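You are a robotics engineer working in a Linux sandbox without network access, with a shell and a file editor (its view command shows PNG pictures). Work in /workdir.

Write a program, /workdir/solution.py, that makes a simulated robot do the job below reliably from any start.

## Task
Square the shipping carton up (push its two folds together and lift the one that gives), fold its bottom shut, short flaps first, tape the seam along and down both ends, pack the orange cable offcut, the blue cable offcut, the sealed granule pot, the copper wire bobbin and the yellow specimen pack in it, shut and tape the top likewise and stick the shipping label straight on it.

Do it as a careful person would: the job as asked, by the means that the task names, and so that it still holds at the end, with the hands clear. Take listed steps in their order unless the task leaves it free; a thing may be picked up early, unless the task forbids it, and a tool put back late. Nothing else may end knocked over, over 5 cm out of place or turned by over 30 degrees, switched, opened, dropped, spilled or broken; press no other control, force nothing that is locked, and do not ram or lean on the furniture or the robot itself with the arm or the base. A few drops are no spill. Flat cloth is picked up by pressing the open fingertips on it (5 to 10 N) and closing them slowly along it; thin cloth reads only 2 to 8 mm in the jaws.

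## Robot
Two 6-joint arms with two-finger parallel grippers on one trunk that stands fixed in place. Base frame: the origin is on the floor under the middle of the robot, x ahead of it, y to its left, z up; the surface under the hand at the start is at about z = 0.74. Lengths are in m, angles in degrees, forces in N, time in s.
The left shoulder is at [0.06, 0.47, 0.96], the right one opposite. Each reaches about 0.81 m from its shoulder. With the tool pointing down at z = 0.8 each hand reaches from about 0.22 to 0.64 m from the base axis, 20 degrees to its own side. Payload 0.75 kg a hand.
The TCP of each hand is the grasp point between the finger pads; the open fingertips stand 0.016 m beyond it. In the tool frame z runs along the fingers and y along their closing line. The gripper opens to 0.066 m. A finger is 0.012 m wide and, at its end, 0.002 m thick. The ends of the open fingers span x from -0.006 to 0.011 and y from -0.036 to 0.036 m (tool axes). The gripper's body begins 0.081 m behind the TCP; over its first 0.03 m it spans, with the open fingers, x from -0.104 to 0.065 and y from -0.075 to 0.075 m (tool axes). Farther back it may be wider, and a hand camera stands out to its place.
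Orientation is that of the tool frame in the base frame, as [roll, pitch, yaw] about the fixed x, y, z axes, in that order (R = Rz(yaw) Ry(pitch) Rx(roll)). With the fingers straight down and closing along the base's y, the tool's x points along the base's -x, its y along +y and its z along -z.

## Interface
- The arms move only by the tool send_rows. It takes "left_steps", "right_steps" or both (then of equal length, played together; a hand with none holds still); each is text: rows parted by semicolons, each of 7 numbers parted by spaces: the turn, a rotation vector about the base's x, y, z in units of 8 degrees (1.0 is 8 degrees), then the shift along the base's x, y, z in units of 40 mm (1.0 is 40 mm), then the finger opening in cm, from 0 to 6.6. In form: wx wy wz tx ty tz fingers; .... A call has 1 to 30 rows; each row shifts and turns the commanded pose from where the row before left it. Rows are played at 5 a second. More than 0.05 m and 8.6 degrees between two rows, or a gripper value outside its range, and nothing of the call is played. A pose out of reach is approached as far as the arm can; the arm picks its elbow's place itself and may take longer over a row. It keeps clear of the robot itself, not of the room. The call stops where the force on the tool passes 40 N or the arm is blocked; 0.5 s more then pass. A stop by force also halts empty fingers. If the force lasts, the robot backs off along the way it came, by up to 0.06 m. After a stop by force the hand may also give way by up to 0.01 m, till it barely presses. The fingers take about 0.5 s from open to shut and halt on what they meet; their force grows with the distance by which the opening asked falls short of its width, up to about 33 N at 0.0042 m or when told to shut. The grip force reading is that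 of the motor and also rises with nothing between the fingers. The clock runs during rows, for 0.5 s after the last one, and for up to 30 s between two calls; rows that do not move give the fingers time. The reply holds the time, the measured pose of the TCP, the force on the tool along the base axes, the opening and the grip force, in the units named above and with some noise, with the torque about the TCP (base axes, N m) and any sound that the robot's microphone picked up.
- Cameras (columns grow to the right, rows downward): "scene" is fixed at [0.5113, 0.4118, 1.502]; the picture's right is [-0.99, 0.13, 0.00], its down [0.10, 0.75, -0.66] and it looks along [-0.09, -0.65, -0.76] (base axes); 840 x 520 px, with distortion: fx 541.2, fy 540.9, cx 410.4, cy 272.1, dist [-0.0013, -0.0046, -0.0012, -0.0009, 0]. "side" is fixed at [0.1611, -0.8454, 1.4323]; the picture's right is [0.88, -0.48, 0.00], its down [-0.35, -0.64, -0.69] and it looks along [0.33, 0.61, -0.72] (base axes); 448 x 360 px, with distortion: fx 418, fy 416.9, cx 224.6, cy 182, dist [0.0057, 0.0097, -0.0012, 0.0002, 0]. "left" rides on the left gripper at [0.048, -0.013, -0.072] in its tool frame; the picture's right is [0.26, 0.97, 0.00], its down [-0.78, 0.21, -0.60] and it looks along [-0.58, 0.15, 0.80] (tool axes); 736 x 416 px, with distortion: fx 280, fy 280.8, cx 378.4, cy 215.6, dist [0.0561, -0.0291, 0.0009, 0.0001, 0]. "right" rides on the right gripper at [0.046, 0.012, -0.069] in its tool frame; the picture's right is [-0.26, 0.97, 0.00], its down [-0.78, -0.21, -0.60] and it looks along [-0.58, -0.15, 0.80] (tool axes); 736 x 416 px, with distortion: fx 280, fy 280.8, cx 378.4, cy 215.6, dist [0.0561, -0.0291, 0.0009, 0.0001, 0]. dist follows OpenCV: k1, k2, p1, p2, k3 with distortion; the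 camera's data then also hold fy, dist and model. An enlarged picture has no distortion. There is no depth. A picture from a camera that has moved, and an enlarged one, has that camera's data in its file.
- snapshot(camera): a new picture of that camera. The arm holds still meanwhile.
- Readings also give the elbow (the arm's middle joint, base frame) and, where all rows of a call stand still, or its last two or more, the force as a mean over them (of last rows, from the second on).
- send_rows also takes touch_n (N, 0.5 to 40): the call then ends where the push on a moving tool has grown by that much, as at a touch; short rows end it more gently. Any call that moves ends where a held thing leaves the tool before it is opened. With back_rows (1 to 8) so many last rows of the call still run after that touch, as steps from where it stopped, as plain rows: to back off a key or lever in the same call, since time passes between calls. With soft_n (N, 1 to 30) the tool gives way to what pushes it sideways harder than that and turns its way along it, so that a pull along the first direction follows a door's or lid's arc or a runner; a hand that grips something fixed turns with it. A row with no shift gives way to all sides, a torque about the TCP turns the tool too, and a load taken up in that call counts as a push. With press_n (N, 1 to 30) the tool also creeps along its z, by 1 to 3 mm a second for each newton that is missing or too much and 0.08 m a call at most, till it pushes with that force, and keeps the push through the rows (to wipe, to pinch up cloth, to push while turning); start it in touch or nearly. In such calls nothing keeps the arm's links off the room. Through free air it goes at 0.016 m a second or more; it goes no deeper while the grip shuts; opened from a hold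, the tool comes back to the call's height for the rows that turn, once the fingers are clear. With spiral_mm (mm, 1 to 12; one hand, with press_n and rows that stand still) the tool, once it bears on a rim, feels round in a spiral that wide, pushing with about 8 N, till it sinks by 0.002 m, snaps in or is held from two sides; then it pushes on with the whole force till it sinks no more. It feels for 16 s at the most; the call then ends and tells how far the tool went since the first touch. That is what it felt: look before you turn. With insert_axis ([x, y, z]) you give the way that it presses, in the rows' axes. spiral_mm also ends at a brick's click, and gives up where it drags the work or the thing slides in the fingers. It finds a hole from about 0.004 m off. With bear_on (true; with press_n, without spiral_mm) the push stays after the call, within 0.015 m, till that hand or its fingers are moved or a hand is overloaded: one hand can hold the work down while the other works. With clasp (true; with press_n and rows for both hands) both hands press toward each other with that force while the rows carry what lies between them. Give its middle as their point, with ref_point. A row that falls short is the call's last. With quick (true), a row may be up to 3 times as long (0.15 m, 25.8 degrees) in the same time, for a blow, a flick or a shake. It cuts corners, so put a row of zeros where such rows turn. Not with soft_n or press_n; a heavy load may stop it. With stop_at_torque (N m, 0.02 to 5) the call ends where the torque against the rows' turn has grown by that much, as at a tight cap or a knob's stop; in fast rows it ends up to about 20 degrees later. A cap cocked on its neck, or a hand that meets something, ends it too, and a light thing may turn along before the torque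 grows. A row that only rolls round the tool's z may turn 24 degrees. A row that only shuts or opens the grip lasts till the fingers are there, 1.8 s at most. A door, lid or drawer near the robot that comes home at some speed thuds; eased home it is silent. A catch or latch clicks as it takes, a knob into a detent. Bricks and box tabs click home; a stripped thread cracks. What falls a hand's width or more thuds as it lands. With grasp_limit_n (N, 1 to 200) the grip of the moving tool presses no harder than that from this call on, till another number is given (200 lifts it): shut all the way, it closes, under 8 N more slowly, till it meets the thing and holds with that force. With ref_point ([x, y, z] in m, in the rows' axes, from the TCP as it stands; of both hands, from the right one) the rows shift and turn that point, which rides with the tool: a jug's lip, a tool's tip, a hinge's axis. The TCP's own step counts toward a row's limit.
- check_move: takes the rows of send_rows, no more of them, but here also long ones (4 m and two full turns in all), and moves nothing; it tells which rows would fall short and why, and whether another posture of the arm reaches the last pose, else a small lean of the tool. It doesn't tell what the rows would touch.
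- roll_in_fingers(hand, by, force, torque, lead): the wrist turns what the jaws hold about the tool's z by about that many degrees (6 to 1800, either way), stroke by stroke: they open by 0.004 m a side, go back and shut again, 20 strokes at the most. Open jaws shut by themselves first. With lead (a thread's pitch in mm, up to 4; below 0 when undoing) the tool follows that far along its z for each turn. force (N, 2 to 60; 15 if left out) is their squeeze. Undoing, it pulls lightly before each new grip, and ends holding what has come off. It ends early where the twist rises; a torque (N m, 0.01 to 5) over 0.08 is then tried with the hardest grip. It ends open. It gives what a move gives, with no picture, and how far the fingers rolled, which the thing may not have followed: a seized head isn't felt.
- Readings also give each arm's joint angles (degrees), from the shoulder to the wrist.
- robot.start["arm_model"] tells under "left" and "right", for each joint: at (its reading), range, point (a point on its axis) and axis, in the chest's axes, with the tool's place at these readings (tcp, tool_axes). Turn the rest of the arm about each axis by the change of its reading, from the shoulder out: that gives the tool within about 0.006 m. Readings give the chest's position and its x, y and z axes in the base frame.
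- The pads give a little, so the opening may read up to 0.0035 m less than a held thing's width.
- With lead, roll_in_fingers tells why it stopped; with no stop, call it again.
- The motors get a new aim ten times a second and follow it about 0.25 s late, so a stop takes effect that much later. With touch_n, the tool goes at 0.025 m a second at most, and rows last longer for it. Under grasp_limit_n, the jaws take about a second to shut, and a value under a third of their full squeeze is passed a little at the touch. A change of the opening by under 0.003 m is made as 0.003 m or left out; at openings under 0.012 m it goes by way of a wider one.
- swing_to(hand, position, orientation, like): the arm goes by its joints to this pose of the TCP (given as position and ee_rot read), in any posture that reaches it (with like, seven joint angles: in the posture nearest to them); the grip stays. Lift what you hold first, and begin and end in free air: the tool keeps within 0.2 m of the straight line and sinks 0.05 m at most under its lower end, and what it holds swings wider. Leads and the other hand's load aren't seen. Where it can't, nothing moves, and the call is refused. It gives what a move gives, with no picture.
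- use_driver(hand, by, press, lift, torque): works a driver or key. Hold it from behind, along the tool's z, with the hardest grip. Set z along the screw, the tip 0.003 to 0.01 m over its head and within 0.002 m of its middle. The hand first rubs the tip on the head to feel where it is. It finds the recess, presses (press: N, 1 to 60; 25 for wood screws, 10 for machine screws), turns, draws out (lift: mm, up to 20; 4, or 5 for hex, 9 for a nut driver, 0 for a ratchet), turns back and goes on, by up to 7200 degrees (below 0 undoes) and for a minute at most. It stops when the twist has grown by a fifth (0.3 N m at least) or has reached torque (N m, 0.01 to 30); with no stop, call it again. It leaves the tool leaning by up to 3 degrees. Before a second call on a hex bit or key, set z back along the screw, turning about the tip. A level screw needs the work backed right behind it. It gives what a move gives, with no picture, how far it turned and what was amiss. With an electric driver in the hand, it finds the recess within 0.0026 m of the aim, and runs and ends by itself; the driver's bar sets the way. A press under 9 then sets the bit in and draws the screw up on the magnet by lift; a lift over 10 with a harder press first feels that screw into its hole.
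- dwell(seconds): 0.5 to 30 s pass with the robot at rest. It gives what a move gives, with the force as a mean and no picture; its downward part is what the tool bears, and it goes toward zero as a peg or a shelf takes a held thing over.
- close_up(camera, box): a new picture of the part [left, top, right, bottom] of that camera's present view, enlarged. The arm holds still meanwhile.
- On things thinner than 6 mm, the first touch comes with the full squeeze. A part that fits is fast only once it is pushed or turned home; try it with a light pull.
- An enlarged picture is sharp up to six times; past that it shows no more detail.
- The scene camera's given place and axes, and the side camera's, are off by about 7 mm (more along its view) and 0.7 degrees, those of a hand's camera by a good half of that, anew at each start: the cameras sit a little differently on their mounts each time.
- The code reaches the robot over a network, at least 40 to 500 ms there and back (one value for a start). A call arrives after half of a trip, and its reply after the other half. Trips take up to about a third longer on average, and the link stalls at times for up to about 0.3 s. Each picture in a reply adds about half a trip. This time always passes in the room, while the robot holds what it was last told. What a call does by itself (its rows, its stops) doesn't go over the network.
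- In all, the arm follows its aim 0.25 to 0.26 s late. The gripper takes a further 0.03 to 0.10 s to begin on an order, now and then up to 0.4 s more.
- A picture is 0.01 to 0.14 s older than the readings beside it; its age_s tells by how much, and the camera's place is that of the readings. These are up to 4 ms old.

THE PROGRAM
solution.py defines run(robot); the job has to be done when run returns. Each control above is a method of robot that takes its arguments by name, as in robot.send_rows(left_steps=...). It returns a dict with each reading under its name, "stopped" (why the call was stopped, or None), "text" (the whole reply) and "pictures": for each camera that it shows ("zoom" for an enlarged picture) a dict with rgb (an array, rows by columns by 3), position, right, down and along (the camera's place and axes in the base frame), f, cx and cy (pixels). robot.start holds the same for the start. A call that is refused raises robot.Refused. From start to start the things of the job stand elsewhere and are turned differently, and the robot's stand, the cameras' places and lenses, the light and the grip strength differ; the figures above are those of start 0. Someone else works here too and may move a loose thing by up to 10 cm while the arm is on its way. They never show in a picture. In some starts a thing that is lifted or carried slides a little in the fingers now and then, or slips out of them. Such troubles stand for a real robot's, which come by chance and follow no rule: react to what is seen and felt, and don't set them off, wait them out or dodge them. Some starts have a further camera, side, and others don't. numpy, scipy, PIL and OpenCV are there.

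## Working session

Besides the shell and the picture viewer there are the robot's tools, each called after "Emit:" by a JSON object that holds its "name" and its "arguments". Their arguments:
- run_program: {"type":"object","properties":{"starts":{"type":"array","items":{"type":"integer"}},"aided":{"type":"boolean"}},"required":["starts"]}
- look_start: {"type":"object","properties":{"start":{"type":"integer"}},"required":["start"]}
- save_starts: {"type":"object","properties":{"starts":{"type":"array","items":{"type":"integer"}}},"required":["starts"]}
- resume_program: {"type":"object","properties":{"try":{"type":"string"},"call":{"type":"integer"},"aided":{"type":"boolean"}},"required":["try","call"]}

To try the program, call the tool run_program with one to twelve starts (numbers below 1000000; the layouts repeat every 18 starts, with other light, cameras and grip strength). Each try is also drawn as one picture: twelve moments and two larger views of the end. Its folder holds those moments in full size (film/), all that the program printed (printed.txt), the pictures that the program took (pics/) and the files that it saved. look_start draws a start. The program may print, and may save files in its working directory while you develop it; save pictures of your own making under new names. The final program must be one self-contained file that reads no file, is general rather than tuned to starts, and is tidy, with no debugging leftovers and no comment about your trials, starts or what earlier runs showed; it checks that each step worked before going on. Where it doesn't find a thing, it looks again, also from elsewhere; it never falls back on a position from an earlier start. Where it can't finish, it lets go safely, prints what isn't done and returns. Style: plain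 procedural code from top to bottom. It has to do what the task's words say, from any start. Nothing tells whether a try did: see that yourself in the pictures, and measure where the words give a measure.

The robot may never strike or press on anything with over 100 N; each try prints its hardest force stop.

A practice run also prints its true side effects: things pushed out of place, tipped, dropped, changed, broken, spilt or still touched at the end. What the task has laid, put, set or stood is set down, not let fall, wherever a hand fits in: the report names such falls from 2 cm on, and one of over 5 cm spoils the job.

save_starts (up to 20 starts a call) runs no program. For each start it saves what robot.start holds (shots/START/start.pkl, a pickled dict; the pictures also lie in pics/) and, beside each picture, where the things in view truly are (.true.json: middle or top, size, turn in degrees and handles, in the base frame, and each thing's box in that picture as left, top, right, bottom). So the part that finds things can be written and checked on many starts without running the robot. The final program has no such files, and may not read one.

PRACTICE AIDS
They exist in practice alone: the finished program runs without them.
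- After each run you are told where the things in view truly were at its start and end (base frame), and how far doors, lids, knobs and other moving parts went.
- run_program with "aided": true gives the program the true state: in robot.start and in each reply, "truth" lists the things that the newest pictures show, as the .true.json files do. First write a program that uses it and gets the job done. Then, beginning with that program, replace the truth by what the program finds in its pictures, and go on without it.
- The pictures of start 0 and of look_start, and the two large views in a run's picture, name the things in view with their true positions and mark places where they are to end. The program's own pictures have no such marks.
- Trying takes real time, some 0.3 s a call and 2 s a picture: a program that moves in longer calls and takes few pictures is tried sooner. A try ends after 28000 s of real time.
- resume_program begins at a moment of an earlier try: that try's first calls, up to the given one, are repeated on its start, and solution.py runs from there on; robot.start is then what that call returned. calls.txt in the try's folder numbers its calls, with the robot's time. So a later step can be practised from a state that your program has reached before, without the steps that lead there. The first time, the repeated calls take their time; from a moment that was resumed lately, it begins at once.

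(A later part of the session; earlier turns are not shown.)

```bash
cd /workdir && cat src/d_room.py src/e_survey.py src/f_items.py
```

```text
# ---------------------------------------------------------------- room to move

# the boxes that hold the gripper's rail, its cameras and the wrist, in the tool frame
BODY = A([[(-0.028, -0.075, -0.125), (0.028, 0.075, -0.07)], [(-0.104, -0.035, -0.14), (0.065, 0.035, -0.078)],
          [(-0.05, -0.05, -0.26), (0.05, 0.05, -0.12)]])
BODY_CORNERS = np.concatenate([block(*box.T) for box in BODY])
PLATFORM = block((0.14, PLATFORM_FRONT), (-0.6, 0.6), (TABLE, PLATFORM_TOP))
REST = {"left": (A([0.27, 0.3, 1.08]), tool(0), OPEN), "right": (A([0.27, -0.55, 1.08]), tool(0), OPEN)}


def obstacles(*without):
    """Points on all known things but the named ones."""
    return np.concatenate([cloud for name, cloud in S["clouds"].items() if name not in without])


def apart(points, cloud):
    return cKDTree(cloud).query(points)[0].min()


def room(p, R, gap, cloud):
    """How far the hand at this pose is from a cloud of points, and its body from the table."""
    q = (cloud[np.abs(cloud - p + 0.1 * R[:, 2]).max(1) < 0.22] - p) @ R
    back = np.clip((TIP - q[:, 2]) / 0.075, 0, 1)
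    fingers = np.max([np.abs(q[:, 0] - 0.002) - 0.009 - 0.006 * back, np.abs(q[:, 1]) - gap / 2 - 0.003 - 0.033 * back, np.abs(q[:, 2] + 0.03) - 0.046], 0)
    body = np.maximum(BODY[:, :1] - q, q - BODY[:, 1:]).max(2)
    return min(fingers.min(initial=0.1), body.min(initial=0.1), p[2] + (BODY_CORNERS @ R[2]).min() - TABLE)


def margin(poses, cloud):
    """The least leeway and room of some (hand, waypoint) pairs."""
    return min(min(leeway(h, p, R), room(p, R, gap, cloud) + 0.005) for h, (p, R, gap) in poses)


def raised(hand, p, R, z):
    """The point above p at height z, drawn toward the shoulder until the arm reaches it."""
    p = at_height(p, max(z, p[2]))
    for _ in range(12):
        p = p + at_height(SHOULDER[hand] - p, 0) * 0.03 * (joints_for(hand, p, R)[1] > STRETCH - 0.012)
    return p, R


def route(hand, p, R, gap=None):
    """Waypoints to a pose that keep the hand and its load clear of all known things, with no more of a detour than need be."""
    ends, cloud, load = [S["aim"][hand], (A(p), R)], obstacles(), S["load"].get(hand)
    tree = load is not None and cKDTree(cloud)

    def clear(q, Q):
        return min(room(q, Q, S["gap"][hand] if gap is None else gap, cloud), tree.query(q + load @ Q.T)[0].min() if tree else 1)

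    def lack(q, Q, _):
        """How much room and leeway a waypoint lacks. Near its ends a way may pass as closely as they lie."""
        wanted = min(0.025, *(close + 0.15 * np.linalg.norm(np.r_[q - e, turn_between(Q, E) / 500]) for (e, E), close in zip(ends, at_ends)))
        return max(0, wanted - clear(q, Q)), max(0, least_leeway - leeway(hand, q, Q))

    at_ends, least_leeway = [clear(*end) - 0.003 for end in ends], min(0.006, *(leeway(hand, *end) - 0.003 for end in ends))
    low, high = sorted(e[2] for e, _ in ends)
    levels, best = [low + rise for rise in (0.06, 0.12, 0.2) if low + rise < high] + [high + rise for rise in (0, 0.04, 0.08, 0.13, 0.19, 0.26)], (9, None)
    for level, back in [(None, 0), *product(levels, (0, 0.07))]:
        backed = [(e - back * E[:, 2] * reaches(hand, e - back * E[:, 2], E), E) for e, E in ends]
        stops = ends if level is None else [ends[0], backed[0], *(raised(hand, *end, level) for end in backed), backed[1], ends[1]]
        way = [point for a, b in zip(stops, stops[1:]) if a[1] is not b[1] or b is ends[1] or np.any(a[0] != b[0]) for point in arc(hand, a, *b, gap)]
        worst = np.max([lack(*point) for point in way], 0).sum()
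        if worst == 0:
            return way
        best = min(best, (worst + len(way) / 5000, way), key=lambda tried: tried[0])
    return best[1]


def travel(left=None, right=None):
    """Take one hand or both through free air to a waypoint, if need be by way of their rest. Gives None, or why they did not get there."""
    goals = {h: point for h, point in zip(HANDS, (left, right)) if point}
    for by_rest in (False, False, True):
        if by_rest:
            go(**{h: route(h, *REST[h][:2]) for h in goals})
        why = go(**{h: route(h, *point) for h, point in goals.items()})
        if not why or "out of reach" not in why:
            break
    if not why:
        for h in goals:
            rebase(h)
    return why


def vantage(hand, points, az=None, slope=55):
    """A free waypoint from which the hand's camera has these points in sight, looking about toward az and down by slope."""
    points = points[::len(points) // 60 + 1]
    target, eye, cloud, ways = (points.min(0) + points.max(0)) / 2, S["eye"][hand], obstacles(), []
    az = azimuth(target - SHOULDER[hand]) if az is None else az
    for turn, steeper, aside in product(range(-45, 46, 15), (-20, -10, 0, 10, 20), (2, 10, 18)):
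        R, sight = tool(az + turn, 54 - slope - steeper + aside), heading(az + turn) * cos(slope + steeper) - Z * sin(slope + steeper)
        for distance in (0.22, 0.28, 0.34, 0.4, 0.46, 0.52, 0.58):
            view = dict(eye, given=(target - distance * sight, R @ eye["given"][1]))
            pixels = project(view, points)[None]
            worth = 2 * in_frame(view, pixels).mean() + in_sight(view, pixels).mean() - abs(turn) / 300 - abs(steeper) / 200 - 0.6 * distance
            ways.append((worth, view["given"][0] - R @ eye["given"][0], R))
    for _, p, R in sorted(ways, key=lambda way: -way[0]):
        if p[0] > 0.2 and p[2] > 0.86 and reaches(hand, p, R) and room(p, R, OPEN, cloud) > 0.03:
            return p, R, OPEN
    return REST[hand]


def around(place, size):
    """Points on the table around a place."""
    return plan_grid(place[0] + A([-size, size]), place[1] + A([-size, size]), TABLE + 0.02, size / 3).reshape(-1, 3)


def look_from(hand, p, R, gap=OPEN):
    travel(**{hand: (A(p), R, gap)})
    return look(hand)


# ---------------------------------------------------------------- the survey

LOOKOUTS = {
    "right": [((0.25, -0.33, 1.12), (0, 0, 0)), ((0.4, -0.25, 1), (-60, 40, 180)), ((0.3, -0.15, 1), (75, 40, 90)),
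              ((0.4, -0.2, 1), (150, 30, -90)), ((0.3, -0.45, 1), (60, 50, 180)), ((0.36, -0.6, 1.1), (0, 0, 0))],
    "left": [((0.4, 0.24, 1.08), (0, 0, 0)), ((0.4, 0.05, 1), (-120, 20, -90)), ((0.4, 0.2, 1), (-135, 50, 0)),
             ((0.35, 0.1, 1), (-30, 50, 180)), ((0.25, 0.05, 1.1), (15, 20, 180)), ((0.25, 0.15, 1.1), (0, 0, 0))]}
FLAT = block((-0.2055, 0.2055), (-0.1365, 0.1365), (0, 0.013))


def note(name, place):
    """Keep a thing's place, and the points that it fills."""
    if name == GUN:
        parts = [part + Z * (GUN_HEIGHT - TABLE) for part in (HANDLE, ROLL, NOSE)]
    else:
        parts = [item_corners(name)] if name in ITEMS else [FLAT] if name == "flat" else [FEEDER, block((-0.057, -0.026), (-0.04, 0.04), (0.07, 0.075))]
    S["at"][name] = A(place)
    S["clouds"][name] = np.concatenate([filled(frame(*place)(part)) for part in parts])


def seek(name, views, near=None):
    """Find a thing in these views, within 0.14 m of a place if one is given, and note where it is."""
    if name in ITEMS:
        ranges = [(v - 0.2, v + 0.2) for v in near[:2]] if near is not None else ((S["edge"] - 0.05, 0.74), (-0.45, S["side"] + 0.05))
        place = find_item(views, name, *ranges)
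    else:
        place = {GUN: find_gun, "label": find_label}[name](views)
    if place is not None:
        note(name, place)
    return place is not None


def search(name):
    """Look for a thing from one place after another until it is found."""
    spots = [("right", (0.4, -0.6)), ("right", (0.5, -0.45)), ("right", (0.45, -0.75))] if name == GUN else [
        ("left", (0.42, 0.12)), ("left", (0.42, 0.35)), ("left", (0.58, 0.05)), ("left", (0.58, 0.28)), ("right", (0.42, -0.1)), ("right", (0.42, -0.4))]
    for slope, (hand, spot) in product((65, 50, 78), spots):
        travel(**{h: REST[h] for h in HANDS if h != hand})
        if seek(name, [look_from(hand, *vantage(hand, around(spot, 0.15), slope=slope))]):
            return
    raise Failed("the %s was not found" % name)


def survey():
    """Calibrate both arms on the flat carton, and find all things."""
    S["clouds"]["platform"] = filled(PLATFORM, 0.02)
    for lift in (0, 0.02, 0.04):
        views = []
        travel(**REST)
        for hand, lookouts in LOOKOUTS.items():
            views += [look_from(hand, p + Z * lift, tool(*angles)) for p, angles in lookouts]
            travel(**{hand: REST[hand]})
        rough = find_flat(views)
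        if rough is not None:
            flat, errors, agree = calibrate(views, rough)
            if all(sum(good > max(30, 0.75 * seen) for good, seen in half) >= 3 for half in np.split(agree, 2)):
                break
    else:
        raise Failed("the flat carton was not found")
    S["error"] = errors
    by_hand = {h: [view for view in views if view["camera"] == h] for h in HANDS}
    for h in HANDS:
        rebase(h)
        view = by_hand[h][0]
        (p, R), (place, axes) = view["read"], view["given"]
        S["eye"][h] = dict(camera=h, K=view["K"], size=view["size"], open=True, read=None, given=((place - p) @ R, R.T @ axes))
        S["fingers"][h] = finger_mask(by_hand[h])
    note("flat", flat)
    (S["edge"], S["side"]), leaflet = find_table(views), find_leaflet(views)
    if leaflet is not None:
        S["at"]["leaflet"], S["clouds"]["leaflet"] = leaflet, frame(*leaflet)(leaflet_sheet(0.235, 0.012)).reshape(-1, 3)
    for name in [name for name in (GUN, "label", *ITEMS) if not seek(name, by_hand["right"][::5] if name == GUN else by_hand["left"])]:
        search(name)


# ---------------------------------------------------------------- moving the items

TIPS_ABOVE_FOOT = {ORANGE: 0.003, BLUE: 0.003, POT: 0.018, BOBBIN: 0.012, PACK: 0.009}
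ANY_TILT = range(-40, 41, 10)


def item_gap(name):
    return min(OPEN, ITEMS[name][2] + 0.016)


def hold_on(name, place, R):
    """The TCP pose that holds an item at its place with this orientation."""
    tips = TIPS_ABOVE_FOOT[name] + item_gap(name) / 2 * abs(R[2, 1]) + 0.008 * abs(R[2, 0])
    middle = at_height(place, TABLE + max(tips + 0.008, ITEMS[name][3] / 2))
    return tip_at(middle + R[:, 2] * (TABLE + tips - middle[2]) / R[2, 2], R)[:2]


def usable(hand, name, p, R, cloud):
    return reaches(hand, p, R) and reaches(hand, p - 0.07 * R[:, 2], R) and room(p, R, item_gap(name), cloud) > 0.005


def holds(hand, name, place, cloud, tilts=ANY_TILT):
    """The orientations in which a hand can take an item at a place, the most upright first."""
    _, length, width, _ = ITEMS[name]
    out = azimuth(at_height(place, 0) - SHOULDER[hand])
    azimuths = out + np.arange(0, 360, 20) if length == width else (place[2], place[2] + 180)
    leans = (0, -10, 10, -20, 20) if "cable" in name else (0, -8, 8) if name == PACK else (0,)
    ways = sorted(product(azimuths, tilts, leans), key=lambda w: abs(w[1]) + 1.5 * abs(w[2]) + abs(wrap(w[0] - out)) / 20)
    for az, tilt, lean in ways:
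        R = rot(heading(az), lean) @ tool(az, tilt)
        if usable(hand, name, *hold_on(name, place, R), cloud):
            yield R


def plan_move(hand, name, spots):
    """An orientation to take an item in, and the first of the spots (x, y, azimuth) where it can be set down from that hold."""
    place, cloud = S["at"][name], obstacles(name)
    for R in islice(holds(hand, name, place, cloud), 30):
        for spot in spots():
            if usable(hand, name, *hold_on(name, spot, rot(Z, spot[2] - place[2]) @ R), cloud):
                return R, spot
    return None, None


def has(hand, name):
    return abs(opening(hand) - ITEMS[name][2] + 0.002) < 0.008


def let_go(hand, gap=OPEN, away=None):
    """Open the fingers and draw them back, or some other way."""
    S["load"].pop(hand, None)
    grip(hand, gap)
    move(hand, shifted(hand, -0.05 * S["aim"][hand][1][:, 2] + 0.02 * Z if away is None else away), step=0.02)


def take(hand, name, R):
    """Look at an item once more, grip it and lift it a little; true if it is in the fingers."""
    was = S["at"][name]
    eye = raised(hand, at_height(was, TABLE + 0.02) - 0.13 * R[:, 2] + 0.04 * R[:, 0], R, 0.89)
    if not seek(name, [look_from(hand, *eye)], was):
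        search(name)
    now = S["at"][name]
    now[2] = was[2] if name in (POT, BOBBIN) else was[2] + wrap(now[2] - was[2], 180)
    p, R = hold_on(name, now, rot(Z, now[2] - was[2]) @ R)
    above = p - 0.045 * R[:, 2]
    if np.linalg.norm((now - was) * [1, 1, 0.001]) > 0.012 or travel(**{hand: (above, R, item_gap(name))}):
        return False
    settle(**{hand: (above, R)})
    touch(hand, p - above, 12)
    if pose(hand)[0][2] < p[2] + 0.008:
        grip(hand, 0)
        p, R = pose(hand)
        if has(hand, name) and not move(hand, shifted(hand, Z * 0.03), step=0.012) and has(hand, name):
            S["load"][hand] = (S["clouds"].pop(name) - p) @ R
            S["held"] = (at_height(now, TABLE + ITEMS[name][3] / 2) - p) @ R
            return True
    let_go(hand, item_gap(name))
    return False


def holding_at(name, spot, R, floor):
    """The TCP position at which the held item stands on a spot."""
    return at_height(spot, floor + ITEMS[name][3] / 2) - R @ S["held"]


def set_down(hand, name, spot, R):
    """Carry the item that the hand holds to a spot on the table and set it down there; true if it got there."""
    p = holding_at(name, spot, R, TABLE)
    if not travel(**{hand: (p + Z * 0.03, R)}) and has(hand, name):
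        settle(**{hand: (p + Z * 0.03, R)})
        touch(hand, -Z * 0.033, 12)
    there = has(hand, name) and np.linalg.norm(pose(hand)[0] - p) < 0.018
    if has(hand, name) and not there:
        touch(hand, -Z * 0.25, 12)
    let_go(hand, item_gap(name))
    note(name, spot)
    return there


def move_item(hand, name, spots):
    """Move an item to one of the spots. False if this hand finds no way to."""
    for _ in range(7):
        R, spot = plan_move(hand, name, spots)
        if R is None:
            return False
        turn = spot[2] - S["at"][name][2]
        if take(hand, name, R):
            if set_down(hand, name, spot, rot(Z, turn) @ R):
                return True
            search(name)
    raise Failed("the %s could not be moved" % name)


def free_spots(name, wanted, y_range, also=lambda spot: True):
    """A function that lists the free places on the table for an item, nearest to the wanted one first."""
    def spots():
        tree, az = cKDTree(obstacles(name)[:, :2]), S["at"][name][2]
        grid = plan_grid((S["edge"] + 0.03, 0.6), y_range, 0, 0.02).reshape(-1, 3)[:, :2]
        found, foot = 0, filled(item_corners(name) * [1, 1, 0], 0.02)
        for x, y in grid[np.argsort(np.linalg.norm(grid - wanted, axis=1))]:
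            for turn in (0, 30, -30, 60, -60, 90, -90, 120, -120, 150, -150, 180):
                points = frame(x, y, az + turn)(foot)[:, :2]
                inside = (points.min(0) > (S["edge"] + 0.025, y_range[0])).all() and points[:, 1].max() < y_range[1]
                if inside and tree.query(points)[0].min() > 0.032 and also((x, y, az + turn)):
                    yield A([x, y, az + turn])
                    found += 1
            if found > 60:
                return
    return spots


def press_on(hand, name, gap, points):
    """The most upright orientation in which a hand's fingertips can press on a thing at all these points, or None."""
    cloud = obstacles(name)
    for tilt, turn in product(range(0, 56, 5), (0, -15, -30, 15)):
        R = tool(azimuth(points[0] - SHOULDER[hand]) + turn, tilt)
        if margin([(hand, tip_at(p, R, gap)) for p in points], cloud) > 0.01:
            return R
    return None


def give(hand, p):
    """How far a hand's command has to lie below a surface at p for each newton of push."""
    return 0.005 * np.linalg.norm((p - SHOULDER[hand])[:2]) ** 2


def draw_near(hand, name):
    """Draw an item that a hand cannot grip toward its shoulder, under the fingertips."""
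    top = at_height(S["at"][name], TABLE + ITEMS[name][3] + 0.004)
    ways = [0.07 * heading(azimuth(SHOULDER[hand] - top) + turn) for turn in (0, 20, -20, 40, -40, 70, -70)]
    way = max(ways, key=lambda d: min(0.02, *(apart(S["clouds"][name] + k * d, obstacles(name)) for k in (0.5, 1))))
    R = press_on(hand, name, 0.015, [top, top + way])
    if R is None or travel(**{hand: tip_at(top + Z * 0.025, R, 0.015)}):
        raise Failed("the %s is out of reach" % name)
    settle(**{hand: tip_at(top + Z * 0.025, R)})
    move(hand, *(tip_at(p - Z * 4 * give(hand, p), R) for p in (top, top + way)), step=0.006)
    move(hand, shifted(hand, Z * 0.06), step=0.02)
    note(name, S["at"][name] + way)


def hand_over(name, giver, taker, tilts=ANY_TILT):
    """Put an item where both hands reach it."""
    for _ in range(3):
        cloud = obstacles(name)
        spots = free_spots(name, (0.3, 0), (-0.1, 0.2), lambda spot: any(R is not None for R in holds(taker, name, spot, cloud, tilts)))
        if move_item(giver, name, spots):
            return travel(**{giver: REST[giver]})
        draw_near(giver, name)
    raise Failed("the %s is out of reach" % name)


def on_table():
    return [name for name in ITEMS if name not in S["packed"]]


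def check_items():
    """See whether the items still lie where they did."""
    views = [look_from("left", (0.27, y, 1.12), tool(0)) for y in (0.1, 0.24)]
    for name in [name for name in on_table() if not seek(name, views, S["at"][name])]:
        if not seek(name, [look_from("left", *vantage("left", around(S["at"][name], 0.1), slope=65))], S["at"][name]):
            search(name)


def clear_table(y_from):
    """Put the items that lie to the right of y_from, where the carton will be handled, farther left."""
    for _ in range(4):
        check_items()
        in_the_way = sorted((name for name in on_table() if (S["clouds"][name][:, :2] < (0.58, y_from)).all(1).any()), key=lambda name: -S["at"][name][1])
        if not in_the_way:
            return
        for name in in_the_way:
            if not move_item("left", name, free_spots(name, (0.38, 0.3), (y_from + 0.02, S["side"] - 0.03))):
                travel(left=REST["left"])
                hand_over(name, "right", "left")
    raise Failed("there is no room for the carton")
```

```bash
cd /workdir && cat src/i_flaps.py src/k_pack.py src/l_label.py src/dev.py; cat b.sh g.sh; cat dev/s1.py dev/s2.py dev/s3.py dev/ed.py
```

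```text
# ---------------------------------------------------------------- the flaps

def carton_top():
    return MIDDLE[S["stance"]] + HALF_HEIGHT + 0.003


def bend_pair(out, hinge, facing, angles, seconds):
    """Bend two opposite flaps at once, hold them so that the creases take it, and ease them back. False if they jam on the way.

    The right hand takes the flap that lies toward out. Hinge is the hinges' distance from the middle and their depth below the top;
    facing gives a hand's orientation at a fold angle; angles are those to begin at, to bend to and to come back to."""
    middle, ways = at_height(S["box"], carton_top() - hinge[1]), {"left": -out, "right": out}
    first, last, back = angles

    def on_flaps(t):
        return {h: tip_at(middle + way * hinge[0] + rot(np.cross(way, Z), t) @ (0.064 * Z + 0.004 * way), facing(h, t), 0) for h, way in ways.items()}

    def bend(a, b):
        return together([on_flaps(t) for t in np.linspace(a, b, int(abs(b - a) / 6) + 2)])

    if travel(**{h: (p + Z * 0.05, R, gap) for h, (p, R, gap) in on_flaps(first).items()}):
        return False
    together([on_flaps(first)], step=0.015)
    for a, b in zip(*[np.linspace(first, last, 9)[k:] for k in (0, 1)]):
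        jammed = bend(a, b) or sum(lag(h) @ way for h, way in ways.items()) > 0.042
        if jammed:
            break
    else:
        wait(seconds)
    bend(b, first if jammed else back)
    go(**{h: [shifted(h, way * 0.02), shifted(h, way * 0.03 + Z * 0.08)] for h, way in ways.items()})
    return not jammed


def fold_short_flaps():
    """They spring back by two fifths, so they are bent far into the carton; the long flaps would jam on them else."""
    _, az, e, _ = carton_axes()

    def facing(hand, t):
        return tool(az, np.interp(t, (90, 140), (36, 23))) if hand == "left" else tool(az + 180, 18)

    bend_pair(e, (0.12, 0.006), facing, (min(S["box"][4:6]) - 22, 147, 70), 30)
    note_carton(np.r_[S["box"][:4], 88, 88, S["box"][6:]])
    see_carton()
    return min(S["box"][4:6]) > 70


def fold_long_flaps():
    _, az, _, n = carton_axes()

    def facing(hand, _):
        return tool(-85, 48) if hand == "left" else tool(az + 127, 40)

    folded = bend_pair(-n, (0.0865, 0.002), facing, (min(S["box"][6:]) - 28, 98, 35), 5)
    note_carton(np.r_[S["box"][:6], [53 if folded else 8] * 2])
    see_carton()
    return min(S["box"][6:]) > 40


def shut_flaps():
    for _ in range(4):
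        slide_to(work_place(), 0.04)
        if fold_short_flaps() and fold_long_flaps():
            return
    raise Failed("the flaps could not be folded shut")


# ---------------------------------------------------------------- packing

FLOOR = TABLE + 0.006
# where each item goes: along the carton, across it and above its floor, and the hand's tilt and lean;
# the two tall ones stand on each other in the middle, clear of the short flaps
PACKING = {ORANGE: (-0.024, 0.047, 0, 0, 23), BLUE: (-0.024, -0.047, 0, 0, -23), POT: (0.002, 0, -0.003, 0, 0),
           BOBBIN: (0.002, 0, 0.037, 0, 0), PACK: (-0.071, 0, 0, -13, 0)}


def way_in(name, aside):
    """Waypoints over the carton, just above its flaps, between them, and with the held item in its place; the hand enters in the middle."""
    centre, az, e, n = carton_axes()
    along, across, up, tilt, lean = PACKING[name]
    entering, placing = tool(az, 1.5 * tilt), rot(e, lean) @ tool(az, tilt)
    p = holding_at(name, centre + e * along + n * aside, entering, FLOOR)
    end = holding_at(name, centre + e * along + n * across, placing, FLOOR + up)
    return (p + Z * 0.21, entering), (p + Z * (0.135 + up / 2), entering), (p + Z * (0.055 + up / 3), entering), (end + Z * 0.014, placing)


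def put_in(name):
    """Lower the item that the right hand holds into the carton and let go; true if it got there."""
    for aside in (0, -0.006, 0.006, -0.012, 0.012):
        travel(right=way_in(name, aside)[0])
        see_carton(["left"], 5)
        over, above, between, low = way_in(name, aside)
        if not has("right", name):
            break
        move("right", over, above, step=0.015)
        settle(right=above)
        for point in (between, low):
            move("right", point, step=0.008, turn=3)
            if pose("right")[0][2] > point[0][2] + 0.009:
                break
        else:
            touch("right", -Z * 0.015, 12)
            there = has("right", name)
            let_go("right", item_gap(name), Z * 0.045)
            move("right", above, over, step=0.02)
            return there
        move("right", between, over, step=0.02)
    if has("right", name):
        raise Failed("the %s would not go into the carton" % name)
    let_go("right", OPEN, Z * 0.02)
    return False


def pack(name):
    """The left hand passes an item to the right one, which reaches into the carton."""
    tilts = [PACKING[name][3]]
    for _ in range(8):
        R = next(holds("right", name, S["at"][name], obstacles(name), tilts), None)
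        if R is None:
            travel(right=REST["right"])
            hand_over(name, "left", "right", tilts)
            continue
        travel(left=REST["left"])
        if take("right", name, R):
            if put_in(name):
                return S["packed"].append(name)
            search(name)
    raise Failed("the %s could not be packed" % name)


# ---------------------------------------------------------------- the label

PINCH, LABEL_TILT = A([-0.045, 0.016, 0]), 82  # where on its free end it is pinched, from the side
BESIDE_SEAM = 0.041


def pinching(place, z, way, gap):
    """The waypoint at which the left hand pinches a label at this place and height; way is the hand's turn against it, and its roll."""
    return tip_at(frame(*place, z)(PINCH), tool(place[2] + way[0], LABEL_TILT, way[1]), gap)


def label_place():
    centre, az, e, n = carton_axes()
    return np.r_[(centre - 0.02 * e + BESIDE_SEAM * n)[:2], az]


def held_label(x, way):
    """The three parts of the pinched label in the tool frame, from how far it has slid and turned there, and how far it droops."""
    p, R, _ = pinching(np.zeros(3), 0, way, 0)
    level = R.T @ tool(way[0], 90, way[1])
    corner, parts = frame(*x[:3], 0)(-X * LABEL[0] / 2 - PINCH), []
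    for droop in (0, x[3], x[3] + x[4]):
        piece = block((0, LABEL[0] / 3), (-LABEL[1] / 2, LABEL[1] / 2), (0,)) @ (rot(Z, x[2]) @ rot(Y, droop)).T + corner
        corner = piece[2:].mean(0)
        parts.append(piece @ R @ level + TIP * Z)
    return parts


def take_label():
    """Pinch the label's free end, peel it off the feeder and hold it over the carton. Gives the way it is held and how it lies in the fingers."""
    for _ in range(4):
        travel(right=REST["right"])
        if not seek("label", [look_from("left", *vantage("left", S["clouds"]["label"], None, 60))]):
            search("label")
        place, goal, cloud = S["at"]["label"], label_place(), obstacles("label")
        way = max(product((-55, -45, -63, -35), (90, -90)), key=lambda way: min(0.012, margin(
            [("left", pinching(at, z, way, 0.024)) for at, z in ((place, LABEL[2]), (goal, carton_top() + 0.03))], cloud)))
        p, R, gap = pinching(place, LABEL[2] + 0.002, way, 0.024)
        if travel(left=(p - 0.04 * R[:, 2], R, gap)):
            continue
        settle(left=(p - 0.04 * R[:, 2], R))
        move("left", (p,), step=0.008, hold=1)
        grip("left", 0, hold=4)
        move("left", *((p + Z * up - heading(place[2]) * back,) for up, back in ((0.012, 0.003), (0.027, 0.011), (0.047, 0.03), (0.1, 0.05))), step=0.006)
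        hanging = A([0, 0, 0, 30, 15])
        S["load"]["left"] = np.concatenate(held_label(hanging, way))
        travel(left=pinching(goal, carton_top() + 0.075, way, 0))
        p, R = pose("left")
        for turn, slope in ((0, 70), (-40, 60), (30, 55)):
            view = look_from("right", *vantage("right", p + S["load"]["left"] @ R.T, goal[2] + 150 + turn, slope))
            x, _, agree = fit([view], lambda x: [("white", [p + part @ R.T for part in held_label(x, way)])], hanging, (0.006, 0.006, 8, 10, 10), (24, 16, 10, 6, 4, 3))
            if agree[0, 0] > max(20, 0.45 * agree[0, 1]):
                return way, x
        del S["load"]["left"]
        if not seek("label", [look_from("right", *vantage("right", S["clouds"]["label"], None, 60))]):
            return way, hanging
    raise Failed("the label could not be peeled off the feeder")


def stick_label():
    """Lay the label beside the seam, far end first, and press it down all over."""
    way, held = take_label()
    goal, top, e = label_place(), carton_top() - 0.004, heading(S["box"][2])
    hand_at = np.r_[(frame(*goal)(PINCH) - rot(Z, goal[2] - held[2]) @ (PINCH + np.r_[held[:2], 0]))[:2], goal[2] - held[2]]

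    def lowered(along, up, gap=0):
        return pinching(hand_at + along * e, top + up, way, gap)

    def pressing(along, press, gap=0.052):
        p = at_height(goal, top) + along * e
        return tip_at(p + Z * (-press * give("right", p) if press else 0.014), tool(goal[2] + 180, 20), gap)

    def dab(*alongs, gap=0.052):
        move("right", *(pressing(along, press, gap) for along in alongs for press in (0, 9, 9, 9, 0)), step=0.007)

    settle(left=lowered(0.018, 0.075)[:2])
    move("left", lowered(0.016, 0.05), lowered(0.008, 0.033), lowered(0, 0.015), step=0.004, hold=1)
    p, R, gap = pressing(0.044, 0)
    travel(right=(p + Z * 0.04, R, gap))
    dab(0.044, 0.028)
    move("right", pressing(0.006, 0), pressing(0.006, 9), step=0.007, hold=2)
    move("left", lowered(0, 0.02, 0.012), hold=3)
    move("left", shifted("left", -0.05 * S["aim"]["left"][1][:, 2]), step=0.005)
    let_go("left")
    dab(0.006, -0.012, -0.03, -0.046)
    dab(-0.046, -0.02, 0.01, 0.04, gap=0.02)
    move("right", shifted("right", Z * 0.08))


def check_label():
    see_carton(loose=1)
    goal, top = label_place(), carton_top() - 0.004
    sheet = block(*A(LABEL[:2])[:, None] * [-0.5, 0.5], (0,))
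    for hand, az in (("right", 80), ("left", -75), ("right", 40)):
        view = look_from(hand, *vantage(hand, frame(*goal, top)(sheet), az, 65))
        place = refine([view], lambda x: [("white", [frame(*x, top)(sheet)])], goal)
        if place is not None and abs(place[2] - goal[2]) < 6:
            return
    raise Failed("the label does not lie straight on the carton")

# ================================================================ DEV ONLY
import glob, pickle, copy, time, traceback
np.set_printoptions(precision=4, suppress=True, linewidth=200)
_log=open('log.txt','w'); _tr=open('trace.txt','w'); _hist={}; _n=[0]
import sys
def print(*a):
    _log.write(' '.join(str(x) for x in a)+'\n'); _log.flush()
def _key(): r=S['reply']; return (r['time_s'],tuple(r['left_position']),tuple(r['right_position']))
class _R:
    def __init__(s,r): s._r=r; s.start=r.start; s.Refused=r.Refused
    def __getattr__(s,n):
        f=getattr(s._r,n)
        def g(**k):
            r=f(**k); m=re.search(r'heard: .*',r.get('text','')); _n[0]+=1
            if m and not re.fullmatch(r'heard: (rip,? ?)*',m.group(0).strip()): print("    ~",_n[0],m.group(0)[7:90].strip())
            elif m: _tr.write('   rip x%d\n'%m.group(0).count('rip'))
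            return r
        return g
def init(robot):
    begin(_R(robot))
    if robot.start['time_s']>0:
        best=(9,None,None); k=_key()
        for f in sorted(glob.glob('/workdir/runs/*/state2.pkl')):
            for kk,v in pickle.load(open(f,'rb')).items():
                d=abs(kk[0]-k[0])*0.001+np.abs(A(kk[1])-k[1]).max()+np.abs(A(kk[2])-k[2]).max()
                if d<=best[0]: best=(d,f,v)
        S.update(best[2])
        S.setdefault('packed',[])
        print('resumed',best[1][14:-11],'%.4f'%best[0],S.get('stage'))
def mark(tag=''):
    S['reply']=S['robot'].dwell(seconds=0.5); S['stage']=tag
    _hist[_key()]=copy.deepcopy({k:v for k,v in S.items() if k not in('robot','reply')}); pickle.dump(_hist,open('state2.pkl','wb')); print('MARK',tag,'call',_n[0],'t=',S['reply']['time_s'])
def f3(v,k=1000): return ' '.join('%d'%round(x*k) for x in v)
def show(tag,hs=HANDS,q=False):
    r=S['reply']
    print(' ',tag,*[f"{h[0]}({f3(fingertips(h))}) e({f3(pose(h)[0]-S['aim'][h][0])}) F({f3(r[h+'_contact_force'],1)})"+(f" q({f3(np.delete(r[h+'_joint angles'],2),1)})" if q else '') for h in ([hs] if isinstance(hs,str) else hs)])
_go=go
def go(**kw):
    why=_go(**kw); fr=sys._getframe(1); ch=[]
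    while fr and len(ch)<3 and fr.f_code.co_name not in('stages','run'):
        if fr.f_code.co_name not in('g','go','move','together','<lambda>','<listcomp>','<genexpr>'): ch.append('%s:%d'%(fr.f_code.co_name,fr.f_lineno))
        fr=fr.f_back
    r=S['reply']; _tr.write('%d t%d %s '%(_n[0],r['time_s'],'<'.join(ch))+' '.join(f"{h[0]}({f3(fingertips(h))}) e({f3(pose(h)[0]-S['aim'][h][0])}) F({f3(r[h+'_contact_force'],1)}) g{opening(h)*1e3:.1f}" for h in HANDS if kw.get(h))+(' STOP '+why[:70] if why else '')+'\n'); _tr.flush()
    if why and 'changed by as much' not in why: print('  STOP',_n[0],ch[:2],why.replace('the force on the tool','F').replace(' hand out of reach, approached as far as the arm can','').replace(' (1 is at the shoulder)','')[:90])
    return why
def truth(name):
    for t in S['reply'].get('truth',[]):
        if t['name']==name: return t
def snap(cam='scene'):
    S['reply']={**S['reply'],**S['robot'].snapshot(camera=cam)}; return S['reply']['pictures'][cam]
def carton(tag=''):
    o={}
    for t in S['reply'].get('truth',[]):
        n=t['name'].replace('shipping carton','').strip()
        if 'carton' in t['name'] and 'now' in t:
            k=''.join(w[0] for w in n.split()); v=t['now']
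            if k=='bw': v=180-v
            if k[1]=='w': k='W'
            o[k[:2]]='%s=%.0f'%(k[:2],v)
        elif t['name']=='shipping carton': o['A']="C(%s) yaw%d"%(f3(t['centre']),t['yaw'])
        elif n=='inside top' and t['centre'][2]>0.84: o['B']='M(%s)'%f3(t['centre'])
    print('   T',tag,' '.join(o[k] for k in sorted(o,key=lambda k:k[::-1]) if not o[k].endswith(('=0','=-0','=1','=-1'))))
def wall():
    for t in S['reply'].get('truth',[]):
        if t['name'].endswith(('left wall','right wall')): return t['now']
        if t['name'].endswith('back wall'): return 180-t['now']
def cframe():
    if truth('shipping carton') is None: snap('scene')
    if truth('shipping carton') is None: snap('side')
    t=truth('shipping carton'); c=A(t['centre']); c[2]=TABLE; a=t['yaw']; return c,a,heading(a),heading(a+90)
def zoomat(cam,P,half):
    if cam in HANDS or 'cam'+cam not in S: pic=snap(cam); S['cam'+cam]={**{k:A(v) for k,v in pic.items() if k!='rgb'},'rgb_h':pic['rgb'].shape[0],'rgb_w':pic['rgb'].shape[1]}
    p=S['cam'+cam]; d=A(P)-p['position']; z=d@p['along']; c=A([p['f']*(d@p['right'])/z+p['cx'],p['f']*(d@p['down'])/z+p['cy']]); r=half*p['f']/np.linalg.norm(d)
    S['reply']={**S['reply'],**S['robot'].close_up(camera=cam,box=[int(b) for b in(max(0,c[0]-r*1.6),max(0,c[1]-r),min(p['rgb_w']-1,c[0]+r*1.6),min(p['rgb_h']-1,c[1]+r))])}
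def chk(h,w,tag=''):
    q,D=joints_for(h,w[0],w[1]); print('  ik',tag,h[0],'D=%.3f'%D,f3(q,1),'' if reaches(h,w[0],w[1]) else 'NO')

_looks=[]; _look=look; S_TRUTH={}
def look(camera):
    r=S['robot'].snapshot(camera=camera); v=view_of(camera,r['pictures'][camera])
    for t in r.get('truth',[]): S_TRUTH[t['name']]=t
    S['reply']={**S['reply'],'truth':r.get('truth',[])}
    _looks.append(dict(camera=camera,at=np.round(v['given'][0],4),reply={k:x for k,x in S['reply'].items() if k not in('pictures','text')},tag=S.get('tag',''),error=dict(S['error']),grey=dict(S['grey']),extra=copy.deepcopy({k:S[k] for k in('box','gun','flat') if k in S})))
    pickle.dump(_looks,open('looks.pkl','wb')); return v

_fit=fit; _fits=[]
def fit(*a,**k):
    r=_fit(*a,**k); _fits.append(r); del _fits[:-12]; return r
def agreed(x):
    for r in _fits[::-1]:
        if len(r[0])>=len(x) and np.allclose(r[0][:len(x)],x): return '%d/%d'%tuple(r[2].sum(0))
def wrapf(name,after=None):
    f=globals()[name]
    def g(*a,**k):
        S['tag']=name if name!='survey' else 'survey'; t=time.process_time(); r=f(*a,**k)
        if after: after(a,r)
        return r
    globals()[name]=g
def _box(a,r): print('  BOX',_n[0],S['stance'],f3(S['box'][:2]),f3(S['box'][2:],1),agreed(S['box'])); carton()
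def _flat(a,r):
    t=S_TRUTH.get('shipping carton'); print('  FLAT',f3(S['at']['flat'][:2]),'%.1f'%S['at']['flat'][2],'true',f3((A(t['centre'])+0.085*heading(t['yaw']))[:2]) if t else '',t and t['yaw'])
def _surv(a,r): print('  edge %.3f'%S['edge'],'leaflet',S['at'].get('leaflet'))
wrapf('sees_carton',lambda a,r:_box(a,r) if r else print('  NOT SEEN',_n[0],S['stance'])); wrapf('see_flat',_flat); wrapf('survey',_surv); wrapf('search',lambda a,r:print('  searched',a[0]))
wrapf('take',lambda a,r:print('  [%d] take'%_n[0],a[0],a[1][:10],r,'tilt %d'%np.degrees(np.arccos(min(1,-a[2][2,2]))),'gap %.1f'%(opening(a[0])*1e3)))
wrapf('set_down',lambda a,r:print('  set',a[0],f3(a[2][:2]),'%d'%a[2][2],r)); wrapf('move_item')
wrapf('touch',lambda a,r:r and print('    touched',a[0],f3(fingertips(a[0])),'F',f3(S['reply'][a[0]+'_contact_force'],1)))
wrapf('sees_gun',lambda a,r:print('  GUN',_n[0],f3(S['gun'][:2],1),f3(S['gun'][2:]),agreed(S['gun']),'grip',S['reply']['right_grip_force']))
wrapf('shows_tape',lambda a,r:r or print('  NO TAPE',_n[0],a[0]))
wrapf('take_label',lambda a,r:print('  HELD',_n[0],r[0],f3(r[1][:2]),f3(r[1][2:],1),agreed(r[1])))
wrapf('put_in',lambda a,r:r or print('  NOT IN',_n[0],a[0]))
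wrapf('draw_near',lambda a,r:print('  drew',_n[0],a[0],a[1]))
wrapf('bend_pair',lambda a,r:r or print('  JAM',_n[0]))
def stages(robot,steps):
    init(robot); names=[n for n,_ in steps]; first=names.index(S['stage'])+1 if S.get('stage') in names else 0
    for n,f in steps[first:]:
        try: f()
        except Failed as e: print('FAILED',n,_n[0],e); snap('scene'); return
        except Exception: print('CRASH',traceback.format_exc()[-700:]); return
        mark(n)
#!/bin/bash
# build an experiment: b.sh files...
cd /workdir; cat src/[a-z]_*.py src/dev.py "$@" > solution.py; python3 -m py_compile solution.py
#!/bin/bash
for d in /workdir/runs/$1_*; do echo "== $(basename $d)"; grep "STOP\|FAILED\|NO TAPE\|NOT SEEN\|JAM\|NOT IN\|HELD\|  L \|CRASH\|searched\|drew\|~" $d/log.txt | cut -c1-170; done
def inside():
    c,a,e,n=carton_axes(); S['tag']='inside'; look_from('right',*vantage('right',around(c,0.09),-90 if abs(a+90)<20 else a,82))
    print('   IN',*['%s(%s)'%(k.split()[-1][:3],f3(A(t['centre']-c-Z*TABLE)@rot(Z,a))) for k in ITEMS for t in [truth(k)] if t and np.linalg.norm((t['centre']-c)[:2])<0.14]); carton()
def lab():
    t=S_TRUTH.get('shipping label'); c=S_TRUTH.get('shipping carton')
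    if t and c: print('   L',t['centre'],'off',wrap(t['yaw']-c['yaw'],90),'tilt',t['tilt'],t['foot_top_z'])
STEPS=[('survey',survey),('opened',square_up),('stood',stand_bottom_up),('atwork',lambda:carry_to(work_place())),
 ('longs',shut_flaps),('pics',tape_up),('upright',stand_upright),*[('p'+k.split()[0],lambda k=k:pack(k)) for k in ITEMS],('atwork2',lambda:(carry_to(work_place()),inside())),('longs2',shut_flaps),('pics2',tape_up),
 ('label',stick_label),('end',lambda:(check_label(),lab()))]
_drag=drag_flat
def drag_flat(goal): mark('cleared'); print('goal',goal); _drag(goal); mark('dragged')
def run(robot): stages(robot,STEPS); clear_hands()
_mv=move
_g2=go
def go(**o):
    r=_g2(**o)
    if "open_flat" in (sys._getframe(1).f_code.co_name,sys._getframe(2).f_code.co_name) and sys._getframe(1).f_code.co_name not in("travel","settle"):
        if ZOOM: zoomat('right',fingertips('right'),0.04)
        elif SNAP: snap('scene')
        show('o'); t=truth('shipping carton'); print('      wall',wall(),t and t['centre'])
    return r
ZOOM=False; SNAP=True
STEPS=STEPS[:2]
def run(robot): stages(robot,STEPS)
def move(hand,*way,**o):
    if len(way)==38 and SPLIT:
        for a,b in((0,6),(6,11),(11,16),(16,22),(22,35),(35,38)):
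            r=go(**{hand:list(way[a:b])},**o)
            if r: return r
        return None
    return go(**{hand:list(way)},**o)
SPLIT=False
_go3=go
def go(**kw):
    fr=sys._getframe(1); names=[]
    while fr and len(names)<7: names.append(fr.f_code.co_name); fr=fr.f_back
    why=_go3(**kw)
    if ('open_flat' in names and 'sees_carton' not in names and 'settle' not in names) or ('tape_seam' in names and S['stance']=='upright' and 'settle' not in names):
        snap('scene'); g=truth('red tape gun')
        carton('%d'%_n[0]+(' gun(%s)'%f3(g['centre']) if g and 'tape_seam' in names else ''))
    return why
def sub(f,a,b):
    f='/workdir/src/'+f if '/' not in f else f
    s=open(f).read(); assert s.count(a)==1,(f,s.count(a),a); open(f,'w').write(s.replace(a,b))
def between(f,a,b,new):
    f='/workdir/src/'+f if '/' not in f else f
    s=open(f).read(); i=s.index(a); j=s.index(b,i) if b else len(s); open(f,'w').write(s[:i]+new+s[j:])
```

```bash
cd /workdir && ls runs | tail -20; for d in runs/109_*; do echo == $d; grep -n "open_flat" $d/trace.txt | cut -c1-220 | head -34; done
```

```text
107_start108
107_start111
107_start114
107_start117
108_start118
108_start120
108_start121
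108_start126
108_start127
108_start128
108_start129
108_start130
108_start131
108_start132
108_start133
108_start134
109_start121
109_start131
109_start139
109_start157
== runs/109_start121
51:75 t140 travel:777<open_flat:1292<square_up:1853 l(316 -71 753) e(-2 11 -12) F(-4 6 3) g0.0 r(339 -522 772) e(-3 0 3) F(-6 4 4) g13.2
52:77 t141 settle:263<open_flat:1293<square_up:1853 l(317 -83 763) e(-2 -2 -3) F(-3 6 0) g0.0 r(340 -521 769) e(-1 1 -1) F(-6 2 4) g13.2
53:78 t142 settle:263<open_flat:1293<square_up:1853 l(319 -80 765) e(0 1 0) F(5 -11 -5) g0.0
54:79 t143 open_flat:1294<square_up:1853 l(318 -83 743) e(-1 -1 5) F(-3 6 4) g0.0 r(342 -523 745) e(1 0 2) F(-10 4 18) g11.3
55:81 t146 open_flat:1296<square_up:1853 l(320 -92 743) e(1 3 6) F(-10 25 13) g0.0 r(343 -508 745) e(2 -12 2) F(3 -18 2) g11.5
56:84 t155 open_flat:1312<square_up:1853 r(339 -383 901) e(3 -2 0) F(0 -3 -1) g31.7
57:86 t158 open_flat:1313<square_up:1853 l(327 -124 743) e(0 0 0) F(-3 6 4) g0.0 r(342 -382 910) e(0 0 0) F(2 -1 2) g31.4 STOP stopped in row 12 (left hand): the force on the tool passed its limit 
58:88 t160 open_flat:1314<square_up:1853 r(344 -401 900) e(0 0 0) F(-2 0 5) g66.0 STOP stopped in row 7 (right hand): the force on the tool passed its limit 
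73:112 t201 travel:777<open_flat:1292<square_up:1853 l(312 -76 757) e(-6 5 -9) F(-5 8 4) g0.0 r(344 -518 771) e(0 3 2) F(-6 4 4) g13.2
74:114 t202 settle:263<open_flat:1293<square_up:1853 l(319 -80 763) e(1 0 -3) F(-4 8 2) g0.0 r(344 -522 769) e(0 -1 -1) F(-4 3 4) g13.2
75:115 t203 open_flat:1294<square_up:1853 l(317 -85 743) e(-1 -4 4) F(-3 6 7) g0.0 r(345 -519 745) e(1 2 3) F(-8 0 13) g12.5
76:117 t206 open_flat:1296<square_up:1853 l(321 -91 743) e(2 3 6) F(-10 29 16) g0.0 r(347 -507 745) e(4 -12 2) F(6 -21 -1) g10.6
77:120 t215 open_flat:1312<square_up:1853 r(342 -380 901) e(3 -1 0) F(0 -3 -2) g32.4
78:122 t219 open_flat:1313<square_up:1853 l(328 -143 744) e(6 4 -2) F(-3 12 7) g0.0 r(338 -376 906) e(3 -4 -1) F(-2 -5 -4) g31.7
79:124 t221 open_flat:1317<square_up:1853 r(339 -374 902) e(3 -2 1) F(2 -4 10) g32.2
80:126 t223 open_flat:1318<square_up:1853 l(314 8 880) e(2 -5 4) F(5 -7 -4) g0.0
81:128 t227 open_flat:1319<square_up:1853 r(336 -283 862) e(6 0 6) F(-8 -9 14) g31.9
82:131 t258 open_flat:1321<square_up:1853 r(337 -391 910) e(0 -1 -1) F(8 1 -1) g32.6
83:133 t261 open_flat:1322<square_up:1853 r(341 -420 948) e(3 -1 -3) F(1 1 -6) g32.4
84:135 t265 travel:777<sees_carton:1140<open_flat:1324 l(288 -49 1026) e(3 -7 1) F(-5 12 -4) g66.0 r(316 -453 1059) e(3 -1 -3) F(2 0 -4) g66.0
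== runs/109_start131
49:73 t142 travel:777<open_flat:1292<square_up:1853 l(375 7 759) e(-6 8 -7) F(-6 7 3) g0.0 r(337 -439 771) e(-4 1 1) F(-5 2 4) g13.0
50:75 t143 settle:263<open_flat:1293<square_up:1853 l(379 -2 763) e(-2 0 -3) F(-7 8 2) g0.0 r(341 -441 768) e(-1 0 -1) F(-5 1 2) g13.0
51:76 t144 settle:263<open_flat:1293<square_up:1853 l(383 0 765) e(2 1 -1) F(0 0 -4) g0.0
52:77 t146 open_flat:1294<square_up:1853 l(380 -2 741) e(-1 -1 2) F(-7 9 7) g0.0 r(344 -440 749) e(2 1 6) F(-11 1 20) g11.4
53:79 t148 open_flat:1296<square_up:1853 l(382 -12 740) e(2 2 3) F(-8 12 8) g0.0 r(343 -415 748) e(-1 -1 1) F(4 -4 -4) g13.0
54:81 t154 open_flat:1312<square_up:1853 r(363 -388 871) e(0 0 0) F(-2 1 2) g16.1 STOP stopped in row 26 (right hand): the force on the tool passed its limit
55:83 t158 open_flat:1314<square_up:1853 r(342 -452 780) e(2 3 6) F(-10 8 25) g62.9
64:99 t185 travel:777<open_flat:1292<square_up:1853 l(384 6 754) e(-7 8 -12) F(-6 7 4) g0.0 r(316 -436 774) e(-3 1 5) F(2 -2 4) g12.5
65:101 t186 settle:263<open_flat:1293<square_up:1853 l(391 -2 764) e(0 0 -1) F(-8 8 3) g0.0 r(320 -438 769) e(0 -1 -1) F(-5 1 5) g12.5
66:102 t188 open_flat:1294<square_up:1853 l(394 -5 742) e(3 -2 4) F(-2 1 4) g0.0 r(319 -437 744) e(0 0 2) F(-9 -5 20) g11.7
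67:104 t190 open_flat:1296<square_up:1853 l(394 -11 740) e(5 4 3) F(-9 18 9) g0.0 r(323 -420 744) e(0 -9 1) F(-2 -21 10) g11.4
68:107 t200 open_flat:1312<square_up:1853 r(346 -296 902) e(2 -2 3) F(-6 -3 0) g32.2
69:109 t204 open_flat:1313<square_up:1853 l(387 -61 740) e(6 6 -5) F(-6 13 3) g0.0 r(346 -293 904) e(2 -3 -1) F(-4 -4 2) g31.7
70:111 t205 open_flat:1317<square_up:1853 r(343 -290 899) e(0 0 -1) F(1 -1 10) g32.5
71:113 t208 open_flat:1318<square_up:1853 l(409 87 879) e(3 -4 3) F(8 -5 -4) g0.0
72:115 t212 open_flat:1319<square_up:1853 r(362 -204 861) e(4 -2 7) F(-7 -10 17) g32.0
73:118 t243 open_flat:1321<square_up:1853 r(340 -305 907) e(-1 2 -2) F(4 4 4) g32.8
74:120 t245 open_flat:1322<square_up:1853 r(337 -339 945) e(1 -2 -4) F(1 1 -5) g32.5
75:122 t250 travel:777<sees_carton:1140<open_flat:1324 l(335 -4 1061) e(8 -6 0) F(-8 14 -8) g66.0 r(351 -347 1004) e(1 0 -3) F(-7 -2 -4) g66.0
== runs/109_start139
51:75 t150 travel:777<open_flat:1292<square_up:1853 l(313 -73 753) e(-6 8 -12) F(-4 8 3) g0.0 r(337 -523 768) e(-5 -1 -2) F(-6 4 4) g12.8
52:77 t151 settle:263<open_flat:1293<square_up:1853 l(320 -83 763) e(1 -1 -3) F(-2 4 -3) g0.0 r(340 -521 768) e(-2 2 -1) F(-2 2 -5) g12.8
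53:78 t152 settle:263<open_flat:1293<square_up:1853 l(318 -82 764) e(-1 0 -1) F(6 -11 -6) g0.0
54:79 t154 open_flat:1294<square_up:1853 l(320 -84 743) e(1 -2 4) F(-4 8 5) g0.0 r(344 -522 746) e(2 0 3) F(-7 3 9) g12.2
55:81 t157 open_flat:1296<square_up:1853 l(322 -92 743) e(2 3 5) F(-9 24 12) g0.0 r(344 -506 746) e(3 -10 2) F(6 -17 -4) g10.9
56:84 t166 open_flat:1312<square_up:1853 r(340 -382 903) e(4 -3 1) F(1 -2 -6) g31.4
57:86 t171 open_flat:1313<square_up:1853 l(328 -146 743) e(5 2 -3) F(-4 14 6) g0.0 r(339 -380 909) e(5 -7 2) F(0 -5 -4) g31.0
58:88 t173 open_flat:1317<square_up:1853 r(337 -378 906) e(2 -5 2) F(1 -5 5) g31.0
59:90 t175 open_flat:1318<square_up:1853 l(316 7 883) e(2 -5 7) F(4 -7 -4) g0.0
60:92 t180 open_flat:1319<square_up:1853 r(333 -287 864) e(4 -3 4) F(-4 -5 3) g31.7
61:95 t211 open_flat:1321<square_up:1853 r(337 -394 913) e(2 -3 0) F(9 1 0) g31.7
62:97 t214 open_flat:1322<square_up:1853 r(341 -423 955) e(4 -3 1) F(1 1 -6) g31.7
63:99 t219 travel:777<sees_carton:1140<open_flat:1324 l(273 2 1059) e(3 -9 8) F(-4 9 -5) g65.9 r(363 -428 1008) e(5 -3 1) F(-7 0 -4) g65.6
== runs/109_start157
52:76 t145 travel:777<open_flat:1292<square_up:1853 l(312 -72 755) e(-6 8 -10) F(-4 8 3) g0.0 r(341 -522 768) e(-1 0 -1) F(-5 4 3) g13.0
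53:78 t146 settle:263<open_flat:1293<square_up:1853 l(319 -82 764) e(1 -1 -2) F(-4 6 3) g0.0
54:79 t148 open_flat:1294<square_up:1853 l(318 -84 743) e(0 -2 4) F(-2 6 6) g0.0 r(340 -521 745) e(-2 1 3) F(-8 1 12) g12.5
55:81 t150 open_flat:1296<square_up:1853 l(321 -91 743) e(2 4 5) F(-10 25 15) g0.0 r(341 -505 746) e(0 -10 2) F(5 -18 -3) g10.5
56:84 t160 open_flat:1312<square_up:1853 r(334 -379 902) e(1 -1 1) F(-1 -1 -5) g31.5
57:86 t163 open_flat:1313<square_up:1853 l(327 -122 743) e(0 0 0) F(-2 4 -1) g0.0 r(338 -380 909) e(0 0 0) F(0 -1 1) g31.8 STOP stopped in row 10 (left hand): the force on the tool passed its limit 
58:88 t165 open_flat:1314<square_up:1853 r(339 -399 898) e(0 0 0) F(-1 -1 5) g66.0 STOP stopped in row 7 (right hand): the force on the tool passed its limit 
72:110 t203 travel:777<open_flat:1292<square_up:1853 l(315 -76 755) e(-7 8 -10) F(-4 9 4) g0.0 r(335 -522 770) e(-2 2 0) F(-6 3 3) g12.5
73:112 t205 settle:263<open_flat:1293<square_up:1853 l(324 -83 764) e(2 1 -2) F(-6 10 3) g0.0 r(337 -524 769) e(-1 0 0) F(-6 4 3) g12.5
74:113 t206 open_flat:1294<square_up:1853 l(320 -86 743) e(-2 -2 4) F(-4 6 5) g0.0 r(339 -524 745) e(2 0 2) F(-9 2 12) g11.8
75:115 t209 open_flat:1296<square_up:1853 l(323 -94 742) e(0 2 5) F(-10 26 15) g0.0 r(340 -509 745) e(3 -11 1) F(4 -17 -1) g10.5
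76:118 t218 open_flat:1312<square_up:1853 r(338 -385 901) e(3 -3 0) F(2 -2 -6) g31.8
77:120 t222 open_flat:1313<square_up:1853 l(329 -148 743) e(5 1 -3) F(-2 8 5) g0.0 r(334 -381 908) e(2 -7 1) F(-1 -5 -3) g31.0
78:122 t224 open_flat:1317<square_up:1853 r(334 -380 904) e(2 -5 1) F(-1 -4 7) g31.5
79:124 t226 open_flat:1318<square_up:1853 l(319 6 879) e(0 -4 4) F(4 -7 -4) g0.0
80:126 t231 open_flat:1319<square_up:1853 r(332 -291 862) e(3 -4 4) F(-7 -6 7) g31.8
81:129 t262 open_flat:1321<square_up:1853 r(333 -397 911) e(0 -4 -2) F(7 1 -2) g32.0
82:131 t264 open_flat:1322<square_up:1853 r(336 -426 952) e(2 -4 -1) F(1 1 -6) g32.0
83:133 t269 travel:777<sees_carton:1140<open_flat:1324 l(287 -53 1028) e(2 -8 3) F(-5 12 -5) g65.8 r(317 -458 1061) e(4 -3 -1) F(1 1 -5) g66.0
```

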